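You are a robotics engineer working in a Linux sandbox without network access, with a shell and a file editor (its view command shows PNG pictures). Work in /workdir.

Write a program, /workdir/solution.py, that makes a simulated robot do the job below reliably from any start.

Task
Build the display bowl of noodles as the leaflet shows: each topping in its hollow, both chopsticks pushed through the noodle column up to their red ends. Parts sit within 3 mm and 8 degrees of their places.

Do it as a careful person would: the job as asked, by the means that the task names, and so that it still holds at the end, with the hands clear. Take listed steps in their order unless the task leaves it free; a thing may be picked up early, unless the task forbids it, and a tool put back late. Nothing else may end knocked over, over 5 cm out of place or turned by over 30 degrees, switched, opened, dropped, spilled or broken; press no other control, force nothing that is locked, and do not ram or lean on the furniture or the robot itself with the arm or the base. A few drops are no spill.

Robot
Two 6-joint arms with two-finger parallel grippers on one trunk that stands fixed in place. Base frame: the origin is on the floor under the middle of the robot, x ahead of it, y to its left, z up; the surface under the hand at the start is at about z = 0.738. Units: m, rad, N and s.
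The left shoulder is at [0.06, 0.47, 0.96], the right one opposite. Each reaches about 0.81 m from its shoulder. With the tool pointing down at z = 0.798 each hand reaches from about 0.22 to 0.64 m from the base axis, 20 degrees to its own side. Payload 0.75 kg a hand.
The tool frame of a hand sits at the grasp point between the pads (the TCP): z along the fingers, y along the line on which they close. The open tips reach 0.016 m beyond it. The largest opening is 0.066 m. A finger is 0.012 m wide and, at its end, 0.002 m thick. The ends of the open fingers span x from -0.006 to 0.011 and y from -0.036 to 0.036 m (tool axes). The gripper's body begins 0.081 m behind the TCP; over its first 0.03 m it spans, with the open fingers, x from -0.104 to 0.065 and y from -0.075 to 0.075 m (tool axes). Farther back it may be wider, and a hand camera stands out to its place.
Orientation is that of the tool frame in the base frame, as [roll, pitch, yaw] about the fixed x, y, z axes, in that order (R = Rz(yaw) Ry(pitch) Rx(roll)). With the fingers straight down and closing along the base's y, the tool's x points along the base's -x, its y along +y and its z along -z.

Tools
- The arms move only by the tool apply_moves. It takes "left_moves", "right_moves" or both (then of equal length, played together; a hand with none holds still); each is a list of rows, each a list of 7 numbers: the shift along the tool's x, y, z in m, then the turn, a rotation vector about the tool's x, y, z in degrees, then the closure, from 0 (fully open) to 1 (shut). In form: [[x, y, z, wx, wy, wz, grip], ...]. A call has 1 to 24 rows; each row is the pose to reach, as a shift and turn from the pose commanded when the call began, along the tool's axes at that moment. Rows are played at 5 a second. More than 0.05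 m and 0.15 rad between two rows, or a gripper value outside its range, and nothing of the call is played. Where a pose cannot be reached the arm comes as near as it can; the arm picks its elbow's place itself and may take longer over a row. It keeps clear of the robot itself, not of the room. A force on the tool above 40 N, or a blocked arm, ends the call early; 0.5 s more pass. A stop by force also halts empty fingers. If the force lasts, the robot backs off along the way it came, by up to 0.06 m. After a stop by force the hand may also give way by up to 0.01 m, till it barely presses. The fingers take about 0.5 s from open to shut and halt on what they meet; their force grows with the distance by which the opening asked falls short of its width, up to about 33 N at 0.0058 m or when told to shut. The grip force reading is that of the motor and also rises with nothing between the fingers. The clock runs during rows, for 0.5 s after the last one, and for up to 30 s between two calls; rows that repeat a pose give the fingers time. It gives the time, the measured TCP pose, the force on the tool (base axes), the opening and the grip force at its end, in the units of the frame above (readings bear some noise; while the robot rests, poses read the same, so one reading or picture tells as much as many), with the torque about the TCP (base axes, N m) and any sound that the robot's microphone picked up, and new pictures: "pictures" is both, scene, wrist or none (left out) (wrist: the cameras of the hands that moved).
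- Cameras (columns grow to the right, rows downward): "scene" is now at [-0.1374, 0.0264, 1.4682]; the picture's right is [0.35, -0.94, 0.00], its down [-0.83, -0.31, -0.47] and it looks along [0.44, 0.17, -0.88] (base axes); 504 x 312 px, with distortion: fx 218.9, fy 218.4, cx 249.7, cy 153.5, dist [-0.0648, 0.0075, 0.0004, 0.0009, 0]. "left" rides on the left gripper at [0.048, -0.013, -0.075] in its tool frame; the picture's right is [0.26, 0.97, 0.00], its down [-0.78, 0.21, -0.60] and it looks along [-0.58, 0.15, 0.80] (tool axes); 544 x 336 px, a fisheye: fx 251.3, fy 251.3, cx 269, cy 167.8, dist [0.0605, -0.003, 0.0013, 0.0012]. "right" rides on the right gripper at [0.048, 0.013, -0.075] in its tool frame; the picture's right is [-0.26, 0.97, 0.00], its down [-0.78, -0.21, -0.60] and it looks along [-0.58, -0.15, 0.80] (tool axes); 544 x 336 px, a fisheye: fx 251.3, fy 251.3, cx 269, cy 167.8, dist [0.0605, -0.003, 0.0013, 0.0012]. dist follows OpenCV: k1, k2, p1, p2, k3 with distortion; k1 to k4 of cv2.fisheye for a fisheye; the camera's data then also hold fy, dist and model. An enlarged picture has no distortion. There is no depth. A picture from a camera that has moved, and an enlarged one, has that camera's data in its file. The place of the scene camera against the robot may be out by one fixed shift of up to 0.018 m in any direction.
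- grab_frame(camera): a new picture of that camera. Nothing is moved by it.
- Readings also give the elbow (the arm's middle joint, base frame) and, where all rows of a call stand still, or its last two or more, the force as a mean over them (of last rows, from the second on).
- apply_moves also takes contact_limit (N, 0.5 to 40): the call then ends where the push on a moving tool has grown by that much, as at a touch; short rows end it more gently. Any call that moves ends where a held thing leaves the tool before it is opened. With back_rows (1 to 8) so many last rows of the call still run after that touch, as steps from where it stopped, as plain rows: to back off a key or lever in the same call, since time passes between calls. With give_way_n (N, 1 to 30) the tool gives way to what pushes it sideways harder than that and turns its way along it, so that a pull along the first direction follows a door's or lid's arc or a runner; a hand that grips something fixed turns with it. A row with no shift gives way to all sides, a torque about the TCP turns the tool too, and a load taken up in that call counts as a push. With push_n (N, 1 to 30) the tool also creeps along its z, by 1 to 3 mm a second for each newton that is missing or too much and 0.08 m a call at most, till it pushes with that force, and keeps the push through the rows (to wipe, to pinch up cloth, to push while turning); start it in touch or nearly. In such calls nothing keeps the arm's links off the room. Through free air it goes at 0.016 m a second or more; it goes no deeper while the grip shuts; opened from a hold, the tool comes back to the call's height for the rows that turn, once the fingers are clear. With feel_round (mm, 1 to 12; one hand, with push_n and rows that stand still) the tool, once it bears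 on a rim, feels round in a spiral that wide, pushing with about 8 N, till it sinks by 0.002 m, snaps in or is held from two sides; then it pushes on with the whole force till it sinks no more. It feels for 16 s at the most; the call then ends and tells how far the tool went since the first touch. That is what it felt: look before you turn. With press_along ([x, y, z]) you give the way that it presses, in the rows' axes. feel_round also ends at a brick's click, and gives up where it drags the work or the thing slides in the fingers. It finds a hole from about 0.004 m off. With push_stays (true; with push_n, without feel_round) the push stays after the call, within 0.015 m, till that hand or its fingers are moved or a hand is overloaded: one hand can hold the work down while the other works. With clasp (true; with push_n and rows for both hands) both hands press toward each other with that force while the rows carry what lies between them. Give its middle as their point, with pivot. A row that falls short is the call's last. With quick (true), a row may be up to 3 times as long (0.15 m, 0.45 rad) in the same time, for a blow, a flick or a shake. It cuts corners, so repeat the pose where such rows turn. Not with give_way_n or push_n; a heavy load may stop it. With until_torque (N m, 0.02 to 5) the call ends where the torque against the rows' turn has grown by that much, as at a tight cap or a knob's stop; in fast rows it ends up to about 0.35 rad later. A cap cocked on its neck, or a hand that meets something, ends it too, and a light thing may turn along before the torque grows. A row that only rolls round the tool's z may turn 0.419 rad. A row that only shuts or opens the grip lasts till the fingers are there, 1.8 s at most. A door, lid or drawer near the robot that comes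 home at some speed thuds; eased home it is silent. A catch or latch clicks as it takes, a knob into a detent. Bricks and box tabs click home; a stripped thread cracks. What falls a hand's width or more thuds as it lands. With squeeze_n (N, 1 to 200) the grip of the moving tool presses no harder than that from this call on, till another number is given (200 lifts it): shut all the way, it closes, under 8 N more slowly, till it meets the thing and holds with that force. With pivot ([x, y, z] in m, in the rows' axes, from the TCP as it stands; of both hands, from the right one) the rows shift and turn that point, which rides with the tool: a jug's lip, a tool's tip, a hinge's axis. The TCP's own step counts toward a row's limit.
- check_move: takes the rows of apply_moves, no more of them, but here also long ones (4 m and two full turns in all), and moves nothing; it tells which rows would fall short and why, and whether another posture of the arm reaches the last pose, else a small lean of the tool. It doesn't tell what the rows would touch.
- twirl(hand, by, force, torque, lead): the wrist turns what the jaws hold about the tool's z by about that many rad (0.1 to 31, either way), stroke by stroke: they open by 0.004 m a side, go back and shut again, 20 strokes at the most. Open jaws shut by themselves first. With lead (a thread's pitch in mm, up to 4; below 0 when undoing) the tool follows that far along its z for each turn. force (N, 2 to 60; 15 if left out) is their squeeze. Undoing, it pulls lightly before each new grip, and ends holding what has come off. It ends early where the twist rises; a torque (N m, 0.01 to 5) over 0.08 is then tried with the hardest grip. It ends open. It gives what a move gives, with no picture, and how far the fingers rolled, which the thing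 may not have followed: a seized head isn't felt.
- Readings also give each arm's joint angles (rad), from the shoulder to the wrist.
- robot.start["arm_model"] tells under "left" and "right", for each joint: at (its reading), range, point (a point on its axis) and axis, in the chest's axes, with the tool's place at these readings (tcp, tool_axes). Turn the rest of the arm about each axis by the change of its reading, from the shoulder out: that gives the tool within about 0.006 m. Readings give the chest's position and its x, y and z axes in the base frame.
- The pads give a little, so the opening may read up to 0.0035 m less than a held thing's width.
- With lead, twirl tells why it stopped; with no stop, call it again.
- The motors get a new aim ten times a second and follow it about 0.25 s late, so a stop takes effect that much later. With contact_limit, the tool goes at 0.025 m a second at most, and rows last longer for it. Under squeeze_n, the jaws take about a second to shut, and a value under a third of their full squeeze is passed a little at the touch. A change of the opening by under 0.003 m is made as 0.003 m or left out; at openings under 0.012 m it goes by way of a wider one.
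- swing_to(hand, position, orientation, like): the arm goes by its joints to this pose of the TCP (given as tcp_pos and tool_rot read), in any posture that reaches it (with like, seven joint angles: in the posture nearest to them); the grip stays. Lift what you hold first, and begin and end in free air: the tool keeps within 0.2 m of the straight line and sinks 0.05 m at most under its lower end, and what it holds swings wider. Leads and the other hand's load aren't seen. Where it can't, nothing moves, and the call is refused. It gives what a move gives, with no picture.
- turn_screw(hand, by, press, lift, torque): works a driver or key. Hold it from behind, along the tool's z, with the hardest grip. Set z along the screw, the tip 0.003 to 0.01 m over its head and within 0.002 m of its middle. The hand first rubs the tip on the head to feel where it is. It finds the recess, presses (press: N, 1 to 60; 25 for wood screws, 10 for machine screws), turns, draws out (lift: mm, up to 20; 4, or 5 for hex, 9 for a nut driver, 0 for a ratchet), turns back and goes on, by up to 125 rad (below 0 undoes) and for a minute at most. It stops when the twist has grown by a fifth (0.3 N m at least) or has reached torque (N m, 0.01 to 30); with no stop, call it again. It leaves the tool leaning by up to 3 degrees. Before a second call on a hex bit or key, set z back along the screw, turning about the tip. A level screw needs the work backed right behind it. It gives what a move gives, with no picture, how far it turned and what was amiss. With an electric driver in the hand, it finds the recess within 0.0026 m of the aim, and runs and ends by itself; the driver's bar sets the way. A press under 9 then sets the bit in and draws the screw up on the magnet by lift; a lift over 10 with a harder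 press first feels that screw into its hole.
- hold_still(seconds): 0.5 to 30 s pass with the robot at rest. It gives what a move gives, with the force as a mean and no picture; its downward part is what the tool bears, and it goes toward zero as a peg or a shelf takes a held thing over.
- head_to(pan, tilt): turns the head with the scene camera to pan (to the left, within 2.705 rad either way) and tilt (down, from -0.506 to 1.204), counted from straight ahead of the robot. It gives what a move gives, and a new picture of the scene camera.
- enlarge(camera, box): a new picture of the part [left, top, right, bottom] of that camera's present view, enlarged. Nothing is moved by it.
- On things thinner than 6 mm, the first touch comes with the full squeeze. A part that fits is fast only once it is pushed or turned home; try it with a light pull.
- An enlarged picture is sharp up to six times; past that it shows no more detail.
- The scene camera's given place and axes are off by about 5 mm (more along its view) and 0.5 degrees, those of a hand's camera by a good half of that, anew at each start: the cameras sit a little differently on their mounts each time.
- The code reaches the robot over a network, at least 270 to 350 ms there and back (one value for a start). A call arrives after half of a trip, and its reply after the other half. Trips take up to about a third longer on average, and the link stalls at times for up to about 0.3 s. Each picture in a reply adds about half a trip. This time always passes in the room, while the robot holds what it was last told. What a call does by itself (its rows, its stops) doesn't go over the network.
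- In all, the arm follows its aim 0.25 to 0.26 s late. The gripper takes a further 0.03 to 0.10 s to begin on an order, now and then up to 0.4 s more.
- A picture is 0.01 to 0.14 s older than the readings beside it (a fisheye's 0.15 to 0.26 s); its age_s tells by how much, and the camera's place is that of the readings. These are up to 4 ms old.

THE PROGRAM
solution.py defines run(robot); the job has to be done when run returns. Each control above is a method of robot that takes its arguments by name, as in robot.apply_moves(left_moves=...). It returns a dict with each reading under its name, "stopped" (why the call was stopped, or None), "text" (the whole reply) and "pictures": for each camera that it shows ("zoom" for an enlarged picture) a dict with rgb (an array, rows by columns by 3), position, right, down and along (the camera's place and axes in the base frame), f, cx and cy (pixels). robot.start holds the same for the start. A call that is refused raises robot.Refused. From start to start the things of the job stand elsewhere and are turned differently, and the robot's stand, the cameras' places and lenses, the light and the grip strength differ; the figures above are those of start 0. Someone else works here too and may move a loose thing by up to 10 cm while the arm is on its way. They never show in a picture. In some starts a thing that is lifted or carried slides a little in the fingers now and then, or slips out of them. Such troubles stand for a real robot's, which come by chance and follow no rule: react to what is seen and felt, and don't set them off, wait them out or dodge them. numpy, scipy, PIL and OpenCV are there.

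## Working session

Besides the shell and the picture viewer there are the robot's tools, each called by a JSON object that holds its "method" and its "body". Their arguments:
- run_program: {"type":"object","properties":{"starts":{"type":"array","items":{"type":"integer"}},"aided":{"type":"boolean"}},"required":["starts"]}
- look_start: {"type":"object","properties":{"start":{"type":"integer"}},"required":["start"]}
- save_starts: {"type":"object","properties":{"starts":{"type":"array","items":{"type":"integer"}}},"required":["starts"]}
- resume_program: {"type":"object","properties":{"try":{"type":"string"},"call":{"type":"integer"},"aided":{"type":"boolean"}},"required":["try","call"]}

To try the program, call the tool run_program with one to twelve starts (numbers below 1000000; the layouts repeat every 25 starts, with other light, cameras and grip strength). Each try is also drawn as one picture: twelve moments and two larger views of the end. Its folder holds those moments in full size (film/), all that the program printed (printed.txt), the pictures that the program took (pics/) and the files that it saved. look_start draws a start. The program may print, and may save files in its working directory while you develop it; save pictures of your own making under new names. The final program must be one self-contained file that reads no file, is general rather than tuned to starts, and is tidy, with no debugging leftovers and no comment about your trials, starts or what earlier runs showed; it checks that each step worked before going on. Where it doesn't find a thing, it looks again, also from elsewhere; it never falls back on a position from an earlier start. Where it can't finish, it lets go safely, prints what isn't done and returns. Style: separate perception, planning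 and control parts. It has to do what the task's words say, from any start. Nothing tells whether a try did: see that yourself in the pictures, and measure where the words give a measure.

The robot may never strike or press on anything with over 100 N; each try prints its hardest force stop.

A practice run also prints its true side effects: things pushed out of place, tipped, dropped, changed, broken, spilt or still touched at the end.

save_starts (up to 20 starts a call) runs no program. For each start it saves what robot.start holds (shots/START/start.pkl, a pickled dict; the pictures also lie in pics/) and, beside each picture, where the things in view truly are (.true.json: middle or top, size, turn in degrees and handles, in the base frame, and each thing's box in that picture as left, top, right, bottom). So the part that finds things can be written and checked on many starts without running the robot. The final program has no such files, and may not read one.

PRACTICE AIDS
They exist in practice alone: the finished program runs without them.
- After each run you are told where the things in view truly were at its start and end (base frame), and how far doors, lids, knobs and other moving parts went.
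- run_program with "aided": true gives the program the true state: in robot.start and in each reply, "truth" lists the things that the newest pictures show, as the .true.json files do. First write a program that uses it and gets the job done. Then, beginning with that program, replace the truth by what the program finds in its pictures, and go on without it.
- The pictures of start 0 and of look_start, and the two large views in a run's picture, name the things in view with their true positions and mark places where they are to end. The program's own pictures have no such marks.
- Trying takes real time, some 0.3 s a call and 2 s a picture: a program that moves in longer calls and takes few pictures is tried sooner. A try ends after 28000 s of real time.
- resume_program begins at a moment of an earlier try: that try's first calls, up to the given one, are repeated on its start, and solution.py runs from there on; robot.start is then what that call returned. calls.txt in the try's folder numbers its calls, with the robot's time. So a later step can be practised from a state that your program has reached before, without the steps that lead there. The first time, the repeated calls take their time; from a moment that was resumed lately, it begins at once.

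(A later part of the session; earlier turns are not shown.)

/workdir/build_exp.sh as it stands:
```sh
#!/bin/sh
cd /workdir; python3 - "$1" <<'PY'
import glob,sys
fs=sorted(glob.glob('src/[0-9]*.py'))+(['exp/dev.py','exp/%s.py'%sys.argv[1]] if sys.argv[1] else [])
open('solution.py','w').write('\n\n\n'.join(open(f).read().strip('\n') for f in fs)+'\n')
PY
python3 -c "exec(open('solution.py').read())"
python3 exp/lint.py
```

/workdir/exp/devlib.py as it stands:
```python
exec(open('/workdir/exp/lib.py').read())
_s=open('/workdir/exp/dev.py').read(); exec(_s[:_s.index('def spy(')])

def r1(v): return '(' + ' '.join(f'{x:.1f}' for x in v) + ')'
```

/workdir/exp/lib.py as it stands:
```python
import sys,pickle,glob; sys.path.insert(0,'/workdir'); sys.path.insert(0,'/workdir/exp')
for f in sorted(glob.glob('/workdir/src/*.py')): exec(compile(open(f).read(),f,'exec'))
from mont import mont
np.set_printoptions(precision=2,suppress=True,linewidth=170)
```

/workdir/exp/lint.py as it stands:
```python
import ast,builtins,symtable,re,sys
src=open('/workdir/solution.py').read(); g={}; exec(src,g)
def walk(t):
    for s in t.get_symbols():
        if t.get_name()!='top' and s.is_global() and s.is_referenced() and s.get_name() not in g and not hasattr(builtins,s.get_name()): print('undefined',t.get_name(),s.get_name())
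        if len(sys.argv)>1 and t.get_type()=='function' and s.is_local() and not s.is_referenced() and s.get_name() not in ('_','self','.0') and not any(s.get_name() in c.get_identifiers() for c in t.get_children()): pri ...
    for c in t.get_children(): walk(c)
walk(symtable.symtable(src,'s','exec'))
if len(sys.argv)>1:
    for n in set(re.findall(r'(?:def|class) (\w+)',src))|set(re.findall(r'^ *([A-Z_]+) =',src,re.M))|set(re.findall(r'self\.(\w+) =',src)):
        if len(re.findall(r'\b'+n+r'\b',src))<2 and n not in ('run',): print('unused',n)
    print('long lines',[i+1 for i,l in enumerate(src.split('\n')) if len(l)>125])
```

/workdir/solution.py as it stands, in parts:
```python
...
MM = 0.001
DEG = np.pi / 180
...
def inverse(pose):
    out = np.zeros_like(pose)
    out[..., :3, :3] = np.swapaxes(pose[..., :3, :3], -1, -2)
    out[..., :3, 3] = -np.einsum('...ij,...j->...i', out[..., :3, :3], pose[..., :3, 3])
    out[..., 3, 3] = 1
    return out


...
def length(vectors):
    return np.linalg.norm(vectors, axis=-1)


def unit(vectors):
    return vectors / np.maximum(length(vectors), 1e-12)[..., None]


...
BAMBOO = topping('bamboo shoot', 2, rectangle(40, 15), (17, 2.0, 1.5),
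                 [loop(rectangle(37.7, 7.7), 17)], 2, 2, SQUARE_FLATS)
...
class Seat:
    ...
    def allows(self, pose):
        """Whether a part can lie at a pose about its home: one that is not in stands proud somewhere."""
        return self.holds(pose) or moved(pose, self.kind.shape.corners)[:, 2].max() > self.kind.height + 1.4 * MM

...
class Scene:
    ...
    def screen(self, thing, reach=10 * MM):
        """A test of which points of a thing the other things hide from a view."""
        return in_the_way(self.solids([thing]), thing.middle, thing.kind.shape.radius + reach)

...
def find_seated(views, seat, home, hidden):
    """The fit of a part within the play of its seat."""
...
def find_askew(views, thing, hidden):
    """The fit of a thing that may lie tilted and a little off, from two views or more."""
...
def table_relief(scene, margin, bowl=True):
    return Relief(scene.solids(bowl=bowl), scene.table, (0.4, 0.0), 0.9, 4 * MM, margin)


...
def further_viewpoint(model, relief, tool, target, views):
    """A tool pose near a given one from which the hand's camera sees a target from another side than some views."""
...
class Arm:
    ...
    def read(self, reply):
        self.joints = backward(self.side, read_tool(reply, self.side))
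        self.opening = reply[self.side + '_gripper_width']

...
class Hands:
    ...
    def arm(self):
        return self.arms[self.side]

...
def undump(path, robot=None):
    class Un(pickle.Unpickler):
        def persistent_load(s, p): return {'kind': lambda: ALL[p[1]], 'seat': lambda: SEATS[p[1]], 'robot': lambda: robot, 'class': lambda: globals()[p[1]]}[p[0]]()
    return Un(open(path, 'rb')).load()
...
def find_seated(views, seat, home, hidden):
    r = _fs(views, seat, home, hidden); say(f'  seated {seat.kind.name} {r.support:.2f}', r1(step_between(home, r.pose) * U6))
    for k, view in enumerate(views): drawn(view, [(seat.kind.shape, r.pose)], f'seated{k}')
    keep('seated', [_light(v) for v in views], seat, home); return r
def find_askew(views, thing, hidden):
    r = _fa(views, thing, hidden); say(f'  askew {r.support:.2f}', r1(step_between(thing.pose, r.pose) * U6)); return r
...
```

```bash
cd /workdir && tail -1 /tmp/sim0.txt | cut -c1-170; cat > exp/t_a3.py <<'E'
exec(open('/workdir/exp/devlib.py').read())
import glob, types
n,job,more=undump('runs/042_start74/snap738.pkl')
sc=job.scene; h=job.hands; arm=h.arm
views,seat,home=undump('runs/042_start74/d0738_seated.pkl')
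t=[x for x in sc.loose if x.kind is BAMBOO][0]; t.pose=home
rel=table_relief(sc,10*MM)
T=further_viewpoint(arm.model,rel,arm.tool,t.middle,views)
e=(T@arm.model.mount)[:3,3]
for v in views: print(np.arccos(unit(v.eye-t.middle)@unit(e-t.middle))/DEG, length(v.eye-t.middle), length(e-t.middle))
hid=sc.screen(t)
f,a=find_seated(views,seat,home,hid),find_askew(views,t,hid)
print(f.support,a.support,seat.allows(inverse(home)@a.pose))
v3=views+[views[0]]
print(find_seated(v3,seat,home,hid).support,find_askew(v3,t,hid).support)
E
python3 exp/t_a3.py; ./build_exp.sh ""; wc solution.py; grep -n -i "trial\|debug\|earlier run\|start [0-9]\|todo\|open(\|pickle\|imwrite\|truth\|print(" solution.py; sed -n 1,26p solution.py; python3 -m pyflakes solution.py 2>&1 | head; cp solution.py final_043.py; rm -rf src_043; cp -r src src_043
```

```text
24 24 ok  moves 25 again 2 bowl [0.33 0.02] -87 23s sweetcorn r stop c24.9 tilt48 camdn w41-0 h9 q1=1.198 ()
21.435291487761692 0.2422400973440943 0.24291799278234646
21.93810718156308 0.24283397331240578 0.24291799278234646
0.5853560715191404 0.697991347305982 False
0.6830780188517269 0.6972140762769025
  3328  19931 162283 solution.py
158:        """Signed distance to the faces; a little short of the truth off the corners."""
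3194:                print(f'Looking again: {trouble}.')
3320:        print('Done: all parts sit in their places.')
3323:        print(f'Stopped: {trouble}.')
3324:        print(f'Not done: {left or "the last check"}.')
"""Builds the display bowl of noodles with a two-armed robot.

The file has these parts: geometry, the kit and the robot as models, perception,
planning, control, and the job itself. All lengths are in metres and all poses are
4 x 4 matrices in the table frame: the base frame as the head camera sees it, levelled.
"""
import itertools
from contextlib import suppress
from dataclasses import dataclass, field, replace
from functools import cached_property, lru_cache

import cv2
import numpy as np
from scipy.optimize import least_squares
from scipy.spatial import ConvexHull
from scipy.spatial.transform import Rotation

MM = 0.001
DEG = np.pi / 180
UP = np.array([0.0, 0.0, 1.0])


class Trouble(Exception):
    """A step did not work out; the text says what was seen or felt."""
python3.13: No module named pyflakes
```

{"method": "run_program", "body": {"starts": [71,72,73,76,77,78,79,81,82,83,84,87], "aided": false}}

```text
start 71: the program ran to its end; ended at 1289 s after 604 calls; force stops 0; side effects: none; picture: runs/043_start71/film.png
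truly, at the start (base frame, m): red display bowl middle [0.403, 0.105, 0.78], turned 162.0 degrees; plastic pork slice middle [0.417, 0.398, 0.746], turned 173.0 degrees; plastic pork slice middle [0.468, 0.465, 0.746], turned 15.0 degrees; plastic pork slice middle [0.556, 0.577, 0.746], turned 49.0 degrees; plastic egg half middle [0.626, 0.199, 0.747], turned -79.0 degrees; plastic egg half middle [0.373, 0.55, 0.747], turned -80.0 degrees; plastic fish cake middle [0.431, 0.302, 0.746], turned 42.0 degrees; plastic fish cake middle [0.596, 0.067, 0.746], turned 149.0 degrees; plastic mushroom middle [0.362, 0.323, 0.748], turned -97.0 degrees; plastic sweetcorn heap middle [0.498, -0.121, 0.746], turned 177.0 degrees; plastic butter cube middle [0.265, -0.319, 0.746], turned -27.0 degrees; plastic spring onion heap middle [0.311, -0.203, 0.746], turned -49.0 degrees; plastic bamboo shoot middle [0.638, -0.103, 0.746], turned 171.0 degrees; plastic bamboo shoot middle [0.298, -0.132, 0.746], turned -94.0 degrees; plastic seaweed sheet middle [0.588, 0.312, 0.776], turned -92.0 degrees; plastic seaweed sheet middle [0.591, 0.392, 0.776], turned -92.0 degrees
truly, at the end (base frame, m): red display bowl middle [0.353, 0.051, 0.78], turned -84.0 degrees; plastic pork slice middle [0.266, 0.052, 0.812], turned 106.0 degrees; plastic pork slice middle [0.291, 0.111, 0.812], turned -23.0 degrees; plastic pork slice middle [0.351, 0.138, 0.812], turned -1.0 degrees; plastic egg half middle [0.287, -0.005, 0.813], turned 40.0 degrees; plastic egg half middle [0.331, -0.032, 0.813], turned 74.0 degrees; plastic fish cake middle [0.325, 0.028, 0.812], turned -11.0 degrees; plastic fish cake middle [0.323, 0.073, 0.812], turned 103.0 degrees; plastic mushroom middle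 [0.407, 0.121, 0.814], turned -102.0 degrees; plastic sweetcorn heap middle [0.388, -0.031, 0.812], turned -158.0 degrees; plastic butter cube middle [0.388, -0.03, 0.823], turned 112.0 degrees; plastic spring onion heap middle [0.42, 0.006, 0.812], turned 56.0 degrees; plastic bamboo shoot middle [0.409, 0.079, 0.812], turned 6.0 degrees; plastic seaweed sheet middle [0.452, 0.032, 0.824], turned -101.0 degrees; plastic seaweed sheet middle [0.446, 0.087, 0.824], turned -68.0 degrees; plastic noodle column middle [0.361, 0.052, 0.855], turned 96.0 degrees
Looking again: the bamboo shoot is not where it was.
Done: all parts sit in their places.

start 72: the program ran to its end; ended at 1376 s after 637 calls; force stops 0; side effects: none; picture: runs/043_start72/film.png
truly, at the start (base frame, m): red display bowl middle [0.55, 0.008, 0.788], turned -92.0 degrees; plastic pork slice middle [0.441, 0.494, 0.753], turned 159.0 degrees; plastic pork slice middle [0.561, 0.486, 0.753], turned -108.0 degrees; plastic pork slice middle [0.337, 0.467, 0.753], turned 112.0 degrees; plastic egg half middle [0.411, 0.353, 0.754], turned -171.0 degrees; plastic egg half middle [0.594, 0.391, 0.754], turned 41.0 degrees; plastic fish cake middle [0.693, 0.181, 0.753], turned -97.0 degrees; plastic fish cake middle [0.33, 0.213, 0.753], turned -17.0 degrees; plastic mushroom middle [0.331, 0.131, 0.756], turned 180.0 degrees; plastic sweetcorn heap middle [0.625, -0.176, 0.753], turned 1.0 degrees; plastic butter cube middle [0.692, -0.22, 0.753], turned 19.0 degrees; plastic spring onion heap middle [0.349, -0.087, 0.753], turned -174.0 degrees; plastic bamboo shoot middle [0.347, -0.195, 0.754], turned 12.0 degrees; plastic bamboo shoot middle [0.304, -0.347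, 0.754], turned -87.0 degrees; plastic seaweed sheet middle [0.564, 0.225, 0.783], turned -82.0 degrees; plastic seaweed sheet middle [0.553, 0.304, 0.783], turned -82.0 degrees
truly, at the end (base frame, m): red display bowl middle [0.361, 0.019, 0.788], turned -73.0 degrees; plastic pork slice middle [0.341, 0.104, 0.819], turned 142.0 degrees; plastic pork slice middle [0.288, 0.066, 0.819], turned -174.0 degrees; plastic pork slice middle [0.276, 0.003, 0.819], turned -105.0 degrees; plastic egg half middle [0.308, -0.049, 0.82], turned 52.0 degrees; plastic egg half middle [0.355, -0.067, 0.82], turned 86.0 degrees; plastic fish cake middle [0.338, -0.009, 0.819], turned -131.0 degrees; plastic fish cake middle [0.327, 0.036, 0.819], turned -22.0 degrees; plastic mushroom middle [0.4, 0.099, 0.822], turned -180.0 degrees; plastic sweetcorn heap middle [0.411, -0.054, 0.819], turned 125.0 degrees; plastic butter cube middle [0.412, -0.054, 0.83], turned 35.0 degrees; plastic spring onion heap middle [0.436, -0.012, 0.819], turned 67.0 degrees; plastic bamboo shoot middle [0.419, 0.029, 0.82], turned 16.0 degrees; plastic bamboo shoot middle [0.41, 0.057, 0.82], turned 17.0 degrees; plastic seaweed sheet middle [0.444, 0.072, 0.831], turned -57.0 degrees; plastic seaweed sheet middle [0.459, 0.021, 0.831], turned 91.0 degrees
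Looking again: stopped in row 15 (left hand): the held thing left the tool; the commanded pose is now the measured one.
Looking again: the sweetcorn is not where it was.
Done: all parts sit in their places.

start 73: the program ran to its end; ended at 1318 s after 634 calls; force stops 0; side effects: none; picture: runs/043_start73/film.png
truly, at the start (base frame, m): red display bowl middle [0.52, 0.186, 0.785], turned -85.0 degrees; plastic pork slice middle [0.428, 0.499, 0.751], turned -27.0 degrees; plastic pork slice middle [0.596, 0.68, 0.751], turned 27.0 degrees; plastic pork slice middle [0.303, 0.564, 0.751], turned 165.0 degrees; plastic egg half middle [0.33, 0.377, 0.752], turned 147.0 degrees; plastic egg half middle [0.716, 0.425, 0.752], turned 69.0 degrees; plastic fish cake middle [0.541, 0.408, 0.751], turned -93.0 degrees; plastic fish cake middle [0.368, 0.589, 0.751], turned 173.0 degrees; plastic mushroom middle [0.329, 0.283, 0.753], turned -156.0 degrees; plastic sweetcorn heap middle [0.504, -0.005, 0.75], turned 79.0 degrees; plastic butter cube middle [0.415, -0.027, 0.75], turned -176.0 degrees; plastic spring onion heap middle [0.459, -0.082, 0.75], turned 45.0 degrees; plastic bamboo shoot middle [0.457, -0.153, 0.751], turned -135.0 degrees; plastic bamboo shoot middle [0.508, -0.28, 0.751], turned 31.0 degrees; plastic seaweed sheet middle [0.61, 0.455, 0.78], turned -75.0 degrees; plastic seaweed sheet middle [0.59, 0.532, 0.78], turned -75.0 degrees
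truly, at the end (base frame, m): red display bowl middle [0.4, 0.034, 0.785], turned -87.0 degrees; plastic pork slice middle [0.314, 0.039, 0.817], turned -31.0 degrees; plastic pork slice middle [0.342, 0.098, 0.817], turned -51.0 degrees; plastic pork slice middle [0.403, 0.121, 0.817], turned -96.0 degrees; plastic egg half middle [0.333, -0.018, 0.817], turned 37.0 degrees; plastic egg half middle [0.374, -0.048, 0.817], turned 71.0 degrees; plastic fish cake middle [0.371, 0.058, 0.817], turned -148.0 degrees; plastic fish cake middle [0.372, 0.013, 0.817], turned 98.0 degrees; plastic mushroom middle [0.458, 0.102, 0.819], turned -172.0 degrees; plastic sweetcorn heap middle [0.431, -0.049, 0.816], turned -70.0 degrees; plastic butter cube middle [0.432, -0.049, 0.827], turned -160.0 degrees; plastic spring onion heap middle [0.465, -0.015, 0.817], turned -37.0 degrees; plastic bamboo shoot middle [0.458, 0.059, 0.817], turned -176.0 degrees; plastic bamboo shoot middle [0.459, 0.029, 0.817], turned -177.0 degrees; plastic seaweed sheet middle [0.494, 0.065, 0.828], turned 109.0 degrees; plastic seaweed sheet middle [0.498, 0.012, 0.828], turned 78.0 degrees
Looking again: the egg half is not where it was.
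Done: all parts sit in their places.

start 76: the program ran to its end; ended at 1251 s after 567 calls; force stops 0; side effects: none; picture: runs/043_start76/film.png
truly, at the start (base frame, m): red display bowl middle [0.474, 0.094, 0.782], turned -179.0 degrees; plastic pork slice middle [0.268, 0.077, 0.748], turned 160.0 degrees; plastic pork slice middle [0.27, 0.56, 0.748], turned 20.0 degrees; plastic pork slice middle [0.271, 0.412, 0.748], turned -145.0 degrees; plastic egg half middle [0.36, 0.441, 0.749], turned 75.0 degrees; plastic egg half middle [0.455, 0.489, 0.749], turned -137.0 degrees; plastic fish cake middle [0.335, 0.564, 0.748], turned 8.0 degrees; plastic fish cake middle [0.421, 0.387, 0.748], turned 103.0 degrees; plastic mushroom middle [0.736, 0.345, 0.75], turned -138.0 degrees; plastic sweetcorn heap middle [0.619, -0.171, 0.748], turned 50.0 degrees; plastic butter cube middle [0.374, -0.089, 0.748], turned 133.0 degrees; plastic spring onion heap middle [0.535, -0.311, 0.748], turned 73.0 degrees; plastic bamboo shoot middle [0.434, -0.424, 0.748], turned -158.0 degrees; plastic bamboo shoot middle [0.34, -0.391, 0.748], turned -53.0 degrees; plastic seaweed sheet middle [0.532, 0.296, 0.778], turned -101.0 degrees; plastic seaweed sheet middle [0.547, 0.375, 0.778], turned -101.0 degrees
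truly, at the end (base frame, m): red display bowl middle [0.345, 0.046, 0.782], turned -87.0 degrees; plastic pork slice middle [0.258, 0.05, 0.814], turned 172.0 degrees; plastic pork slice middle [0.285, 0.11, 0.814], turned -53.0 degrees; plastic pork slice middle [0.346, 0.133, 0.814], turned 175.0 degrees; plastic egg half middle [0.277, -0.007, 0.815], turned 37.0 degrees; plastic egg half middle [0.319, -0.036, 0.815], turned 72.0 degrees; plastic fish cake middle [0.315, 0.07, 0.814], turned 32.0 degrees; plastic fish cake middle [0.316, 0.025, 0.814], turned 78.0 degrees; plastic mushroom middle [0.401, 0.115, 0.816], turned -37.0 degrees; plastic sweetcorn heap middle [0.376, -0.037, 0.814], turned 20.0 degrees; plastic butter cube middle [0.377, -0.036, 0.825], turned 110.0 degrees; plastic spring onion heap middle [0.41, -0.003, 0.814], turned -37.0 degrees; plastic bamboo shoot middle [0.402, 0.072, 0.814], turned 3.0 degrees; plastic seaweed sheet middle [0.44, 0.08, 0.826], turned -71.0 degrees; plastic seaweed sheet middle [0.443, 0.025, 0.826], turned -103.0 degrees; plastic noodle column middle [0.353, 0.047, 0.857], turned -87.0 degrees
Looking again: stopped in row 5 (left hand): the held thing left the tool; the commanded pose is now the measured one.
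Done: all parts sit in their places.

start 77: the program ran to its end; ended at 1022 s after 484 calls; force stops 0; side effects: none; picture: runs/043_start77/film.png
truly, at the start (base frame, m): red display bowl middle [0.44, 0.017, 0.786], turned 176.0 degrees; plastic pork slice middle [0.548, 0.536, 0.752], turned -106.0 degrees; plastic pork slice middle [0.393, 0.274, 0.752], turned -89.0 degrees; plastic pork slice middle [0.397, 0.48, 0.752], turned 17.0 degrees; plastic egg half middle [0.635, 0.473, 0.753], turned -55.0 degrees; plastic egg half middle [0.497, 0.374, 0.753], turned 81.0 degrees; plastic fish cake middle [0.383, 0.38, 0.752], turned 108.0 degrees; plastic fish cake middle [0.552, 0.261, 0.752], turned -36.0 degrees; plastic mushroom middle [0.286, 0.242, 0.754], turned -52.0 degrees; plastic sweetcorn heap middle [0.351, -0.429, 0.752], turned 103.0 degrees; plastic butter cube middle [0.671, -0.135, 0.752], turned 18.0 degrees; plastic spring onion heap middle [0.398, -0.278, 0.752], turned 12.0 degrees; plastic bamboo shoot middle [0.344, -0.201, 0.752], turned 171.0 degrees; plastic bamboo shoot middle [0.357, -0.347, 0.752], turned -16.0 degrees; plastic seaweed sheet middle [0.642, 0.283, 0.782], turned -83.0 degrees; plastic seaweed sheet middle [0.633, 0.363, 0.782], turned -83.0 degrees
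truly, at the end (base frame, m): red display bowl middle [0.363, 0.043, 0.786], turned -74.0 degrees; plastic pork slice middle [0.291, 0.091, 0.818], turned -150.0 degrees; plastic pork slice middle [0.345, 0.128, 0.818], turned -106.0 degrees; plastic pork slice middle [0.278, 0.028, 0.818], turned -41.0 degrees; plastic egg half middle [0.309, -0.024, 0.819], turned 51.0 degrees; plastic egg half middle [0.356, -0.042, 0.819], turned 86.0 degrees; plastic fish cake middle [0.329, 0.061, 0.818], turned 67.0 degrees; plastic fish cake middle [0.34, 0.016, 0.818], turned -67.0 degrees; plastic mushroom middle [0.404, 0.122, 0.82], turned -46.0 degrees; plastic sweetcorn heap middle [0.413, -0.03, 0.818], turned -147.0 degrees; plastic butter cube middle [0.413, -0.03, 0.829], turned 33.0 degrees; plastic spring onion heap middle [0.438, 0.011, 0.818], turned -114.0 degrees; plastic bamboo shoot middle [0.413, 0.081, 0.818], turned 16.0 degrees; plastic bamboo shoot middle [0.422, 0.052, 0.818], turned 16.0 degrees; plastic seaweed sheet middle [0.448, 0.097, 0.83], turned -56.0 degrees; plastic seaweed sheet middle [0.463, 0.044, 0.83], turned -90.0 degrees
Done: all parts sit in their places.

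start 78: the program ran to its end; ended at 1407 s after 640 calls; force stops 0; side effects: none; picture: runs/043_start78/film.png
truly, at the start (base frame, m): red display bowl middle [0.566, -0.005, 0.775], turned -168.0 degrees; plastic pork slice middle [0.357, 0.069, 0.741], turned 109.0 degrees; plastic pork slice middle [0.739, 0.375, 0.741], turned 155.0 degrees; plastic pork slice middle [0.403, 0.542, 0.741], turned 111.0 degrees; plastic egg half middle [0.419, 0.209, 0.742], turned -96.0 degrees; plastic egg half middle [0.507, 0.403, 0.742], turned -96.0 degrees; plastic fish cake middle [0.328, 0.422, 0.741], turned 75.0 degrees; plastic fish cake middle [0.552, 0.211, 0.741], turned 40.0 degrees; plastic mushroom middle [0.387, 0.314, 0.743], turned -52.0 degrees; plastic sweetcorn heap middle [0.749, -0.336, 0.741], turned -10.0 degrees; plastic butter cube middle [0.377, -0.257, 0.741], turned -105.0 degrees; plastic spring onion heap middle [0.449, -0.484, 0.741], turned 177.0 degrees; plastic bamboo shoot middle [0.675, -0.257, 0.741], turned 140.0 degrees; plastic bamboo shoot middle [0.35, -0.164, 0.741], turned 131.0 degrees; plastic seaweed sheet middle [0.621, 0.249, 0.771], turned -100.0 degrees; plastic seaweed sheet middle [0.635, 0.328, 0.771], turned -100.0 degrees
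truly, at the end (base frame, m): red display bowl middle [0.39, 0.01, 0.775], turned -87.0 degrees; plastic pork slice middle [0.332, 0.073, 0.807], turned 173.0 degrees; plastic pork slice middle [0.392, 0.097, 0.807], turned -142.0 degrees; plastic pork slice middle [0.303, 0.014, 0.807], turned 37.0 degrees; plastic egg half middle [0.363, -0.072, 0.808], turned 72.0 degrees; plastic egg half middle [0.321, -0.042, 0.808], turned 37.0 degrees; plastic fish cake middle [0.361, 0.034, 0.807], turned -103.0 degrees; plastic fish cake middle [0.361, -0.012, 0.807], turned -81.0 degrees; plastic mushroom middle [0.448, 0.077, 0.809], turned -82.0 degrees; plastic sweetcorn heap middle [0.42, -0.073, 0.807], turned -71.0 degrees; plastic butter cube middle [0.42, -0.073, 0.818], turned 109.0 degrees; plastic spring onion heap middle [0.454, -0.04, 0.807], turned -127.0 degrees; plastic bamboo shoot middle [0.448, 0.004, 0.807], turned -178.0 degrees; plastic bamboo shoot middle [0.447, 0.034, 0.807], turned -177.0 degrees; plastic seaweed sheet middle [0.487, -0.013, 0.819], turned -103.0 degrees; plastic seaweed sheet middle [0.486, 0.041, 0.819], turned -71.0 degrees
Looking again: the bamboo shoot is not where it was.
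Looking again: stopped in row 8 (left hand): the held thing left the tool; the commanded pose is now the measured one.
Done: all parts sit in their places.

start 79: the program ran to its end; ended at 1261 s after 585 calls; force stops 0; side effects: none; picture: runs/043_start79/film.png
truly, at the start (base frame, m): red display bowl middle [0.487, 0.049, 0.788], turned -87.0 degrees; plastic pork slice middle [0.355, 0.487, 0.754], turned 11.0 degrees; plastic pork slice middle [0.688, 0.378, 0.754], turned -116.0 degrees; plastic pork slice middle [0.35, 0.393, 0.754], turned 15.0 degrees; plastic egg half middle [0.635, 0.297, 0.755], turned -11.0 degrees; plastic egg half middle [0.288, 0.184, 0.755], turned 159.0 degrees; plastic fish cake middle [0.669, -0.116, 0.754], turned 42.0 degrees; plastic fish cake middle [0.432, 0.349, 0.754], turned -87.0 degrees; plastic mushroom middle [0.372, 0.225, 0.756], turned 136.0 degrees; plastic sweetcorn heap middle [0.605, -0.187, 0.754], turned 29.0 degrees; plastic butter cube middle [0.416, -0.444, 0.754], turned -114.0 degrees; plastic spring onion heap middle [0.341, -0.272, 0.754], turned 118.0 degrees; plastic bamboo shoot middle [0.284, -0.263, 0.754], turned 84.0 degrees; plastic bamboo shoot middle [0.341, -0.355, 0.754], turned 113.0 degrees; plastic seaweed sheet middle [0.547, 0.324, 0.784], turned -85.0 degrees; plastic seaweed sheet middle [0.541, 0.404, 0.784], turned -85.0 degrees
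truly, at the end (base frame, m): red display bowl middle [0.373, 0.029, 0.788], turned -85.0 degrees; plastic pork slice middle [0.311, 0.089, 0.82], turned -49.0 degrees; plastic pork slice middle [0.371, 0.115, 0.82], turned 44.0 degrees; plastic pork slice middle [0.286, 0.029, 0.82], turned 61.0 degrees; plastic egg half middle [0.307, -0.027, 0.821], turned 40.0 degrees; plastic egg half middle [0.35, -0.054, 0.821], turned 74.0 degrees; plastic fish cake middle [0.343, 0.052, 0.82], turned -11.0 degrees; plastic fish cake middle [0.345, 0.006, 0.82], turned -123.0 degrees; plastic mushroom middle [0.427, 0.099, 0.822], turned -4.0 degrees; plastic sweetcorn heap middle [0.407, -0.053, 0.82], turned 112.0 degrees; plastic butter cube middle [0.407, -0.052, 0.831], turned -158.0 degrees; plastic spring onion heap middle [0.44, -0.017, 0.82], turned 145.0 degrees; plastic bamboo shoot middle [0.432, 0.026, 0.82], turned 5.0 degrees; plastic bamboo shoot middle [0.429, 0.056, 0.82], turned 5.0 degrees; plastic seaweed sheet middle [0.47, 0.01, 0.832], turned 80.0 degrees; plastic seaweed sheet middle [0.466, 0.064, 0.832], turned 111.0 degrees
Done: all parts sit in their places.

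start 81: the program ran to its end; ended at 1129 s after 549 calls; force stops 0; side effects: none; picture: runs/043_start81/film.png
truly, at the start (base frame, m): red display bowl middle [0.49, -0.018, 0.775], turned 1.0 degrees; plastic pork slice middle [0.414, 0.193, 0.741], turned 19.0 degrees; plastic pork slice middle [0.524, 0.405, 0.741], turned -78.0 degrees; plastic pork slice middle [0.399, 0.413, 0.741], turned 132.0 degrees; plastic egg half middle [0.603, 0.172, 0.742], turned -68.0 degrees; plastic egg half middle [0.383, 0.297, 0.742], turned -63.0 degrees; plastic fish cake middle [0.681, 0.201, 0.741], turned -145.0 degrees; plastic fish cake middle [0.452, 0.316, 0.741], turned 78.0 degrees; plastic mushroom middle [0.47, 0.517, 0.743], turned 45.0 degrees; plastic sweetcorn heap middle [0.304, -0.368, 0.741], turned 92.0 degrees; plastic butter cube middle [0.32, -0.224, 0.741], turned -88.0 degrees; plastic spring onion heap middle [0.439, -0.196, 0.741], turned -23.0 degrees; plastic bamboo shoot middle [0.31, 0.071, 0.741], turned -92.0 degrees; plastic bamboo shoot middle [0.389, -0.257, 0.741], turned 86.0 degrees; plastic seaweed sheet middle [0.641, 0.291, 0.771], turned -71.0 degrees; plastic seaweed sheet middle [0.615, 0.367, 0.771], turned -71.0 degrees
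truly, at the end (base frame, m): red display bowl middle [0.363, 0.024, 0.775], turned -79.0 degrees; plastic pork slice middle [0.352, 0.11, 0.807], turned 47.0 degrees; plastic pork slice middle [0.295, 0.079, 0.807], turned -176.0 degrees; plastic pork slice middle [0.276, 0.016, 0.807], turned 135.0 degrees; plastic egg half middle [0.303, -0.038, 0.808], turned 46.0 degrees; plastic egg half middle [0.347, -0.061, 0.808], turned 80.0 degrees; plastic fish cake middle [0.331, 0.045, 0.807], turned 63.0 degrees; plastic fish cake middle [0.337, -0.001, 0.807], turned 63.0 degrees; plastic mushroom middle [0.41, 0.1, 0.809], turned -6.0 degrees; plastic sweetcorn heap middle [0.405, -0.053, 0.807], turned 118.0 degrees; plastic butter cube middle [0.406, -0.053, 0.818], turned -62.0 degrees; plastic spring onion heap middle [0.433, -0.015, 0.807], turned -29.0 degrees; plastic bamboo shoot middle [0.416, 0.057, 0.807], turned 11.0 degrees; plastic bamboo shoot middle [0.421, 0.028, 0.807], turned -169.0 degrees; plastic seaweed sheet middle [0.462, 0.016, 0.819], turned -94.0 degrees; plastic seaweed sheet middle [0.452, 0.069, 0.819], turned 118.0 degrees
Done: all parts sit in their places.

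start 82: the program ran to its end; ended at 1309 s after 620 calls; force stops 0; side effects: none; picture: runs/043_start82/film.png
truly, at the start (base frame, m): red display bowl middle [0.395, 0.06, 0.78], turned 90.0 degrees; plastic pork slice middle [0.287, 0.254, 0.746], turned -43.0 degrees; plastic pork slice middle [0.59, 0.415, 0.746], turned -152.0 degrees; plastic pork slice middle [0.282, 0.416, 0.746], turned -69.0 degrees; plastic egg half middle [0.69, 0.262, 0.747], turned 67.0 degrees; plastic egg half middle [0.372, 0.48, 0.747], turned 49.0 degrees; plastic fish cake middle [0.239, 0.332, 0.746], turned 5.0 degrees; plastic fish cake middle [0.422, 0.249, 0.746], turned 141.0 degrees; plastic mushroom middle [0.575, 0.29, 0.748], turned 6.0 degrees; plastic sweetcorn heap middle [0.651, -0.32, 0.745], turned -126.0 degrees; plastic butter cube middle [0.33, -0.237, 0.745], turned 171.0 degrees; plastic spring onion heap middle [0.248, -0.24, 0.745], turned 32.0 degrees; plastic bamboo shoot middle [0.584, -0.03, 0.746], turned 73.0 degrees; plastic bamboo shoot middle [0.371, -0.39, 0.746], turned 26.0 degrees; plastic seaweed sheet middle [0.485, 0.296, 0.775], turned -87.0 degrees; plastic seaweed sheet middle [0.481, 0.376, 0.775], turned -87.0 degrees
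truly, at the end (base frame, m): red display bowl middle [0.34, 0.021, 0.78], turned -75.0 degrees; plastic pork slice middle [0.254, 0.007, 0.812], turned -85.0 degrees; plastic pork slice middle [0.269, 0.07, 0.812], turned 162.0 degrees; plastic pork slice middle [0.324, 0.106, 0.812], turned -106.0 degrees; plastic egg half middle [0.285, -0.045, 0.812], turned 50.0 degrees; plastic egg half middle [0.331, -0.065, 0.812], turned 84.0 degrees; plastic fish cake middle [0.306, 0.038, 0.812], turned -46.0 degrees; plastic fish cake middle [0.316, -0.007, 0.812], turned 44.0 degrees; plastic mushroom middle [0.382, 0.099, 0.814], turned -47.0 degrees; plastic sweetcorn heap middle [0.387, -0.054, 0.811], turned 122.0 degrees; plastic butter cube middle [0.387, -0.053, 0.822], turned 122.0 degrees; plastic spring onion heap middle [0.414, -0.013, 0.812], turned 155.0 degrees; plastic bamboo shoot middle [0.39, 0.057, 0.812], turned 15.0 degrees; plastic seaweed sheet middle [0.439, 0.019, 0.824], turned 88.0 degrees; plastic seaweed sheet middle [0.426, 0.072, 0.823], turned 121.0 degrees; plastic noodle column middle [0.348, 0.023, 0.855], turned 105.0 degrees
Looking again: the bamboo shoot is not where it was.
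Looking again: the bamboo shoot does not sit in its hollow.
Done: all parts sit in their places.

start 83: the program ran to its end; ended at 1134 s after 535 calls; force stops 0; side effects: none; picture: runs/043_start83/film.png
truly, at the start (base frame, m): red display bowl middle [0.428, 0.11, 0.773], turned -93.0 degrees; plastic pork slice middle [0.442, 0.532, 0.738], turned -65.0 degrees; plastic pork slice middle [0.308, 0.62, 0.738], turned -71.0 degrees; plastic pork slice middle [0.395, 0.442, 0.738], turned 78.0 degrees; plastic egg half middle [0.278, 0.325, 0.739], turned 81.0 degrees; plastic egg half middle [0.295, 0.514, 0.739], turned 68.0 degrees; plastic fish cake middle [0.42, 0.367, 0.738], turned 68.0 degrees; plastic fish cake middle [0.348, 0.303, 0.738], turned -129.0 degrees; plastic mushroom middle [0.618, 0.438, 0.741], turned 74.0 degrees; plastic sweetcorn heap middle [0.263, -0.151, 0.738], turned 129.0 degrees; plastic butter cube middle [0.296, -0.222, 0.738], turned -165.0 degrees; plastic spring onion heap middle [0.55, -0.29, 0.738], turned 60.0 degrees; plastic bamboo shoot middle [0.554, -0.087, 0.739], turned 26.0 degrees; plastic bamboo shoot middle [0.313, -0.336, 0.739], turned -80.0 degrees; plastic seaweed sheet middle [0.51, 0.312, 0.768], turned -84.0 degrees; plastic seaweed sheet middle [0.502, 0.392, 0.768], turned -84.0 degrees
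truly, at the end (base frame, m): red display bowl middle [0.338, 0.031, 0.773], turned -77.0 degrees; plastic pork slice middle [0.268, 0.082, 0.804], turned -155.0 degrees; plastic pork slice middle [0.323, 0.117, 0.804], turned -153.0 degrees; plastic pork slice middle [0.251, 0.019, 0.804], turned 25.0 degrees; plastic egg half middle [0.281, -0.034, 0.805], turned 48.0 degrees; plastic egg half middle [0.327, -0.055, 0.805], turned 83.0 degrees; plastic fish cake middle [0.304, 0.05, 0.804], turned 42.0 degrees; plastic fish cake middle [0.314, 0.005, 0.804], turned 131.0 degrees; plastic mushroom middle [0.382, 0.107, 0.807], turned 19.0 degrees; plastic sweetcorn heap middle [0.384, -0.045, 0.804], turned -150.0 degrees; plastic butter cube middle [0.384, -0.045, 0.815], turned 30.0 degrees; plastic spring onion heap middle [0.411, -0.005, 0.804], turned -27.0 degrees; plastic bamboo shoot middle [0.396, 0.037, 0.805], turned 13.0 degrees; plastic bamboo shoot middle [0.389, 0.065, 0.805], turned 13.0 degrees; plastic seaweed sheet middle [0.438, 0.026, 0.816], turned -93.0 degrees; plastic seaweed sheet middle [0.426, 0.08, 0.816], turned 119.0 degrees
Looking again: the fish cake is not where it was.
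Done: all parts sit in their places.

start 84: the program ran to its end; ended at 1474 s after 662 calls; force stops 0; side effects: none; picture: runs/043_start84/film.png
truly, at the start (base frame, m): red display bowl middle [0.505, -0.008, 0.79], turned 175.0 degrees; plastic pork slice middle [0.334, 0.259, 0.755], turned 77.0 degrees; plastic pork slice middle [0.368, 0.182, 0.755], turned 85.0 degrees; plastic pork slice middle [0.467, 0.418, 0.755], turned 87.0 degrees; plastic egg half middle [0.716, 0.305, 0.756], turned -24.0 degrees; plastic egg half middle [0.357, 0.425, 0.756], turned -135.0 degrees; plastic fish cake middle [0.629, 0.332, 0.755], turned -177.0 degrees; plastic fish cake middle [0.379, 0.341, 0.755], turned 141.0 degrees; plastic mushroom middle [0.276, 0.336, 0.758], turned -126.0 degrees; plastic sweetcorn heap middle [0.509, -0.486, 0.755], turned -59.0 degrees; plastic butter cube middle [0.278, 0.029, 0.755], turned 22.0 degrees; plastic spring onion heap middle [0.295, -0.204, 0.755], turned -67.0 degrees; plastic bamboo shoot middle [0.405, -0.338, 0.756], turned 56.0 degrees; plastic bamboo shoot middle [0.698, -0.211, 0.756], turned -38.0 degrees; plastic seaweed sheet middle [0.494, 0.204, 0.785], turned -78.0 degrees; plastic seaweed sheet middle [0.478, 0.283, 0.785], turned -78.0 degrees
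truly, at the end (base frame, m): red display bowl middle [0.366, 0.027, 0.79], turned -84.0 degrees; plastic pork slice middle [0.363, 0.114, 0.821], turned 131.0 degrees; plastic pork slice middle [0.304, 0.088, 0.821], turned 85.0 degrees; plastic pork slice middle [0.279, 0.028, 0.821], turned 39.0 degrees; plastic egg half middle [0.3, -0.028, 0.822], turned 40.0 degrees; plastic egg half middle [0.343, -0.056, 0.822], turned 75.0 degrees; plastic fish cake middle [0.335, 0.051, 0.821], turned -168.0 degrees; plastic fish cake middle [0.338, 0.005, 0.821], turned 102.0 degrees; plastic mushroom middle [0.42, 0.098, 0.824], turned -169.0 degrees; plastic sweetcorn heap middle [0.4, -0.054, 0.821], turned -68.0 degrees; plastic butter cube middle [0.4, -0.054, 0.832], turned 22.0 degrees; plastic spring onion heap middle [0.433, -0.018, 0.821], turned -34.0 degrees; plastic bamboo shoot middle [0.422, 0.056, 0.822], turned -174.0 degrees; plastic bamboo shoot middle [0.425, 0.026, 0.822], turned 6.0 degrees; plastic seaweed sheet middle [0.464, 0.01, 0.833], turned 80.0 degrees; plastic seaweed sheet middle [0.459, 0.064, 0.833], turned 112.0 degrees
Looking again: stopped in row 6 (left hand): the held thing left the tool; the commanded pose is now the measured one.
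Looking again: stopped in row 9 (left hand): the held thing left the tool; the commanded pose is now the measured one.
Looking again: stopped in row 5 (left hand): the held thing left the tool; the commanded pose is now the measured one.
Done: all parts sit in their places.

start 87: the program ran to its end; ended at 1249 s after 583 calls; force stops 0; side effects: none; picture: runs/043_start87/film.png
truly, at the start (base frame, m): red display bowl middle [0.529, -0.019, 0.781], turned -3.0 degrees; plastic pork slice middle [0.501, 0.507, 0.746], turned 133.0 degrees; plastic pork slice middle [0.267, 0.268, 0.746], turned -34.0 degrees; plastic pork slice middle [0.603, 0.401, 0.746], turned -79.0 degrees; plastic egg half middle [0.321, -0.004, 0.747], turned -135.0 degrees; plastic egg half middle [0.404, 0.223, 0.747], turned -116.0 degrees; plastic fish cake middle [0.305, 0.144, 0.746], turned 144.0 degrees; plastic fish cake middle [0.4, 0.397, 0.746], turned -32.0 degrees; plastic mushroom middle [0.618, 0.259, 0.749], turned -156.0 degrees; plastic sweetcorn heap middle [0.399, -0.433, 0.746], turned -59.0 degrees; plastic butter cube middle [0.411, -0.353, 0.746], turned 15.0 degrees; plastic spring onion heap middle [0.4, -0.286, 0.746], turned -174.0 degrees; plastic bamboo shoot middle [0.348, -0.177, 0.747], turned -36.0 degrees; plastic bamboo shoot middle [0.334, -0.107, 0.747], turned -43.0 degrees; plastic seaweed sheet middle [0.498, 0.227, 0.776], turned -112.0 degrees; plastic seaweed sheet middle [0.528, 0.301, 0.776], turned -112.0 degrees
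truly, at the end (base frame, m): red display bowl middle [0.356, 0.014, 0.781], turned -82.0 degrees; plastic pork slice middle [0.269, 0.011, 0.812], turned 46.0 degrees; plastic pork slice middle [0.35, 0.101, 0.812], turned -24.0 degrees; plastic pork slice middle [0.292, 0.073, 0.812], turned -112.0 degrees; plastic egg half middle [0.336, -0.07, 0.813], turned 77.0 degrees; plastic egg half middle [0.292, -0.044, 0.813], turned 43.0 degrees; plastic fish cake middle [0.325, 0.036, 0.812], turned 127.0 degrees; plastic fish cake middle [0.329, -0.01, 0.812], turned -75.0 degrees; plastic mushroom middle [0.408, 0.087, 0.815], turned -9.0 degrees; plastic sweetcorn heap middle [0.394, -0.066, 0.812], turned -65.0 degrees; plastic butter cube middle [0.394, -0.065, 0.823], turned -65.0 degrees; plastic spring onion heap middle [0.425, -0.028, 0.812], turned -32.0 degrees; plastic bamboo shoot middle [0.411, 0.045, 0.813], turned -172.0 degrees; plastic bamboo shoot middle [0.415, 0.015, 0.813], turned 8.0 degrees; plastic seaweed sheet middle [0.448, 0.055, 0.824], turned -66.0 degrees; plastic seaweed sheet middle [0.455, 0.001, 0.824], turned -98.0 degrees
Done: all parts sit in their places.
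```

```bash
cd /workdir; ls runs/043_start71 runs/043_start71/film; ls runs/043_start71/pics | tail -6; cmp solution.py final_043.py && echo same
```

```text
runs/043_start71:
calls.txt
film
film.png
pics
printed.txt
solution.py

runs/043_start71/film:
00_0s.png
01_48s.png
02_95s.png
03_133s.png
04_190s.png
05_309s.png
06_435s.png
07_675s.png
08_789s.png
09_906s.png
10_1126s.png
11_1289s.png
649_zoom.json
649_zoom.png
652_zoom.json
652_zoom.png
653_zoom.json
653_zoom.png
same
```

View /workdir/runs/043_start82/film.png

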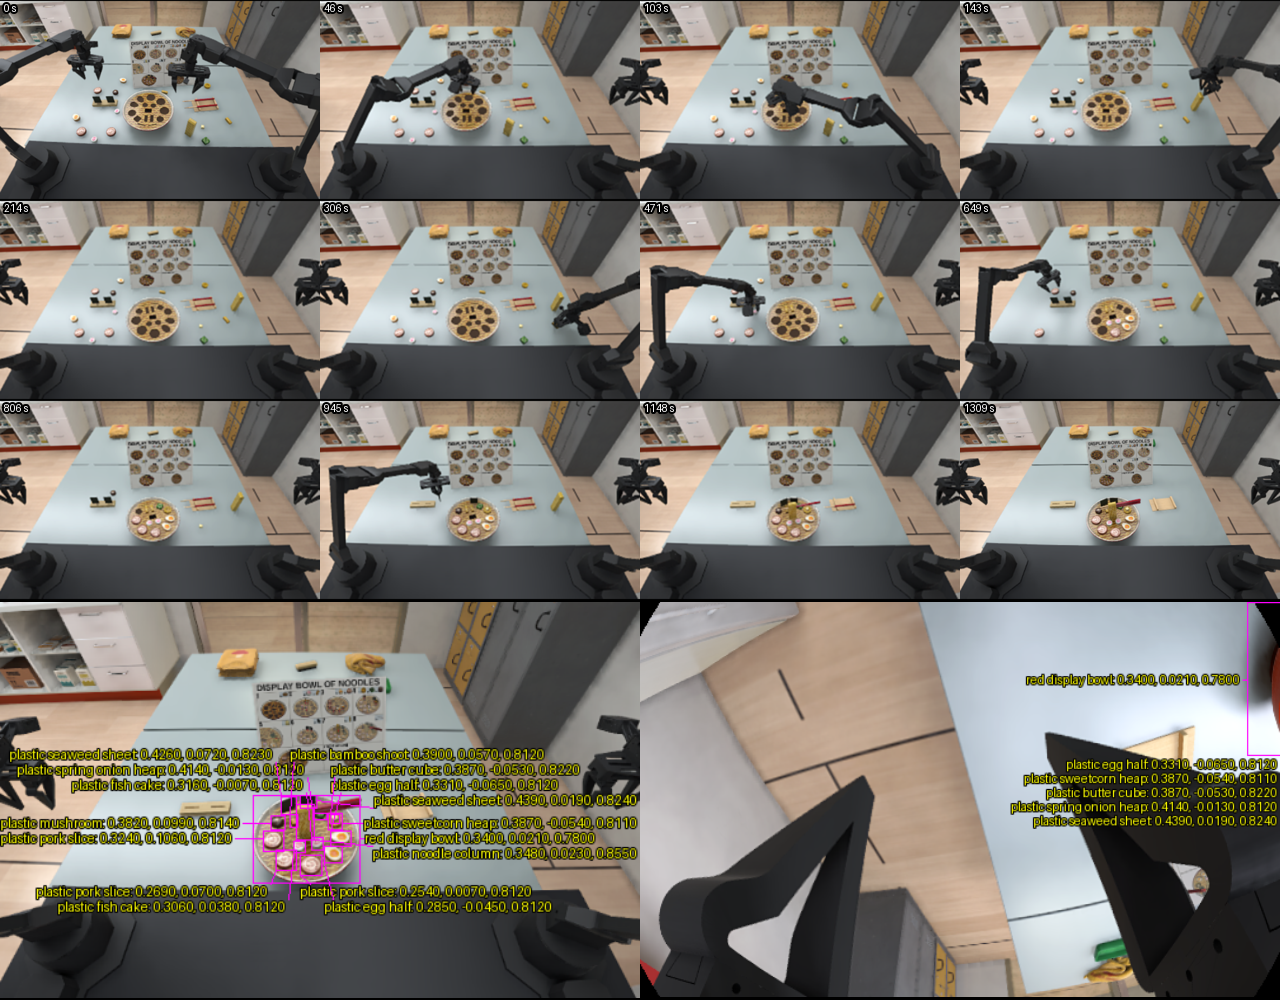

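```bash
cd /workdir && cat runs/043_start71/pics/653_zoom.json | head -c 600; echo; tail -25 runs/043_start71/calls.txt | cut -c1-110; python3 - <<'E'
import glob,cv2,numpy as np,json
ims=[]
for s in (71,72,73,76,77,78,79,81,82,83,84,87):
    f=sorted(glob.glob(f'runs/043_start{s}/pics/*_zoom.png'))[-1]
    im=cv2.imread(f); im=cv2.resize(im,(630,390)); cv2.putText(im,str(s),(5,25),0,0.9,(255,0,255),2); ims.append(im)
cv2.imwrite('/tmp/ends.png',np.vstack([np.hstack(ims[k:k+3]) for k in range(0,12,3)]))
E
```

```text
{"position": [-0.1147, -0.0001, 1.4875], "right": [-0.0008, -1.0, 0.0], "down": [-0.7522, 0.0006, -0.659], "along": [0.659, -0.0005, -0.7522], "f": 1640.0, "cx": 253.5, "cy": 38.5, "age_s": 0.024}
580 1215.2 s enlarge
581 1222.5 s apply_moves
582 1222.8 s enlarge
583 1223.8 s enlarge
584 1230.7 s apply_moves
585 1231.3 s enlarge
586 1232.3 s enlarge
587 1239.0 s apply_moves
588 1240.6 s apply_moves
589 1242.4 s apply_moves
590 1245.7 s apply_moves
591 1248.9 s apply_moves
592 1249.2 s enlarge
593 1254.2 s grab_frame
594 1254.6 s enlarge
595 1259.9 s apply_moves
596 1264.0 s apply_moves
597 1264.3 s enlarge
598 1266.9 s apply_moves
599 1267.2 s enlarge
600 1273.5 s apply_moves
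601 1277.8 s apply_moves
602 1278.1 s enlarge
603 1283.0 s enlarge
604 1288.8 s apply_moves
```

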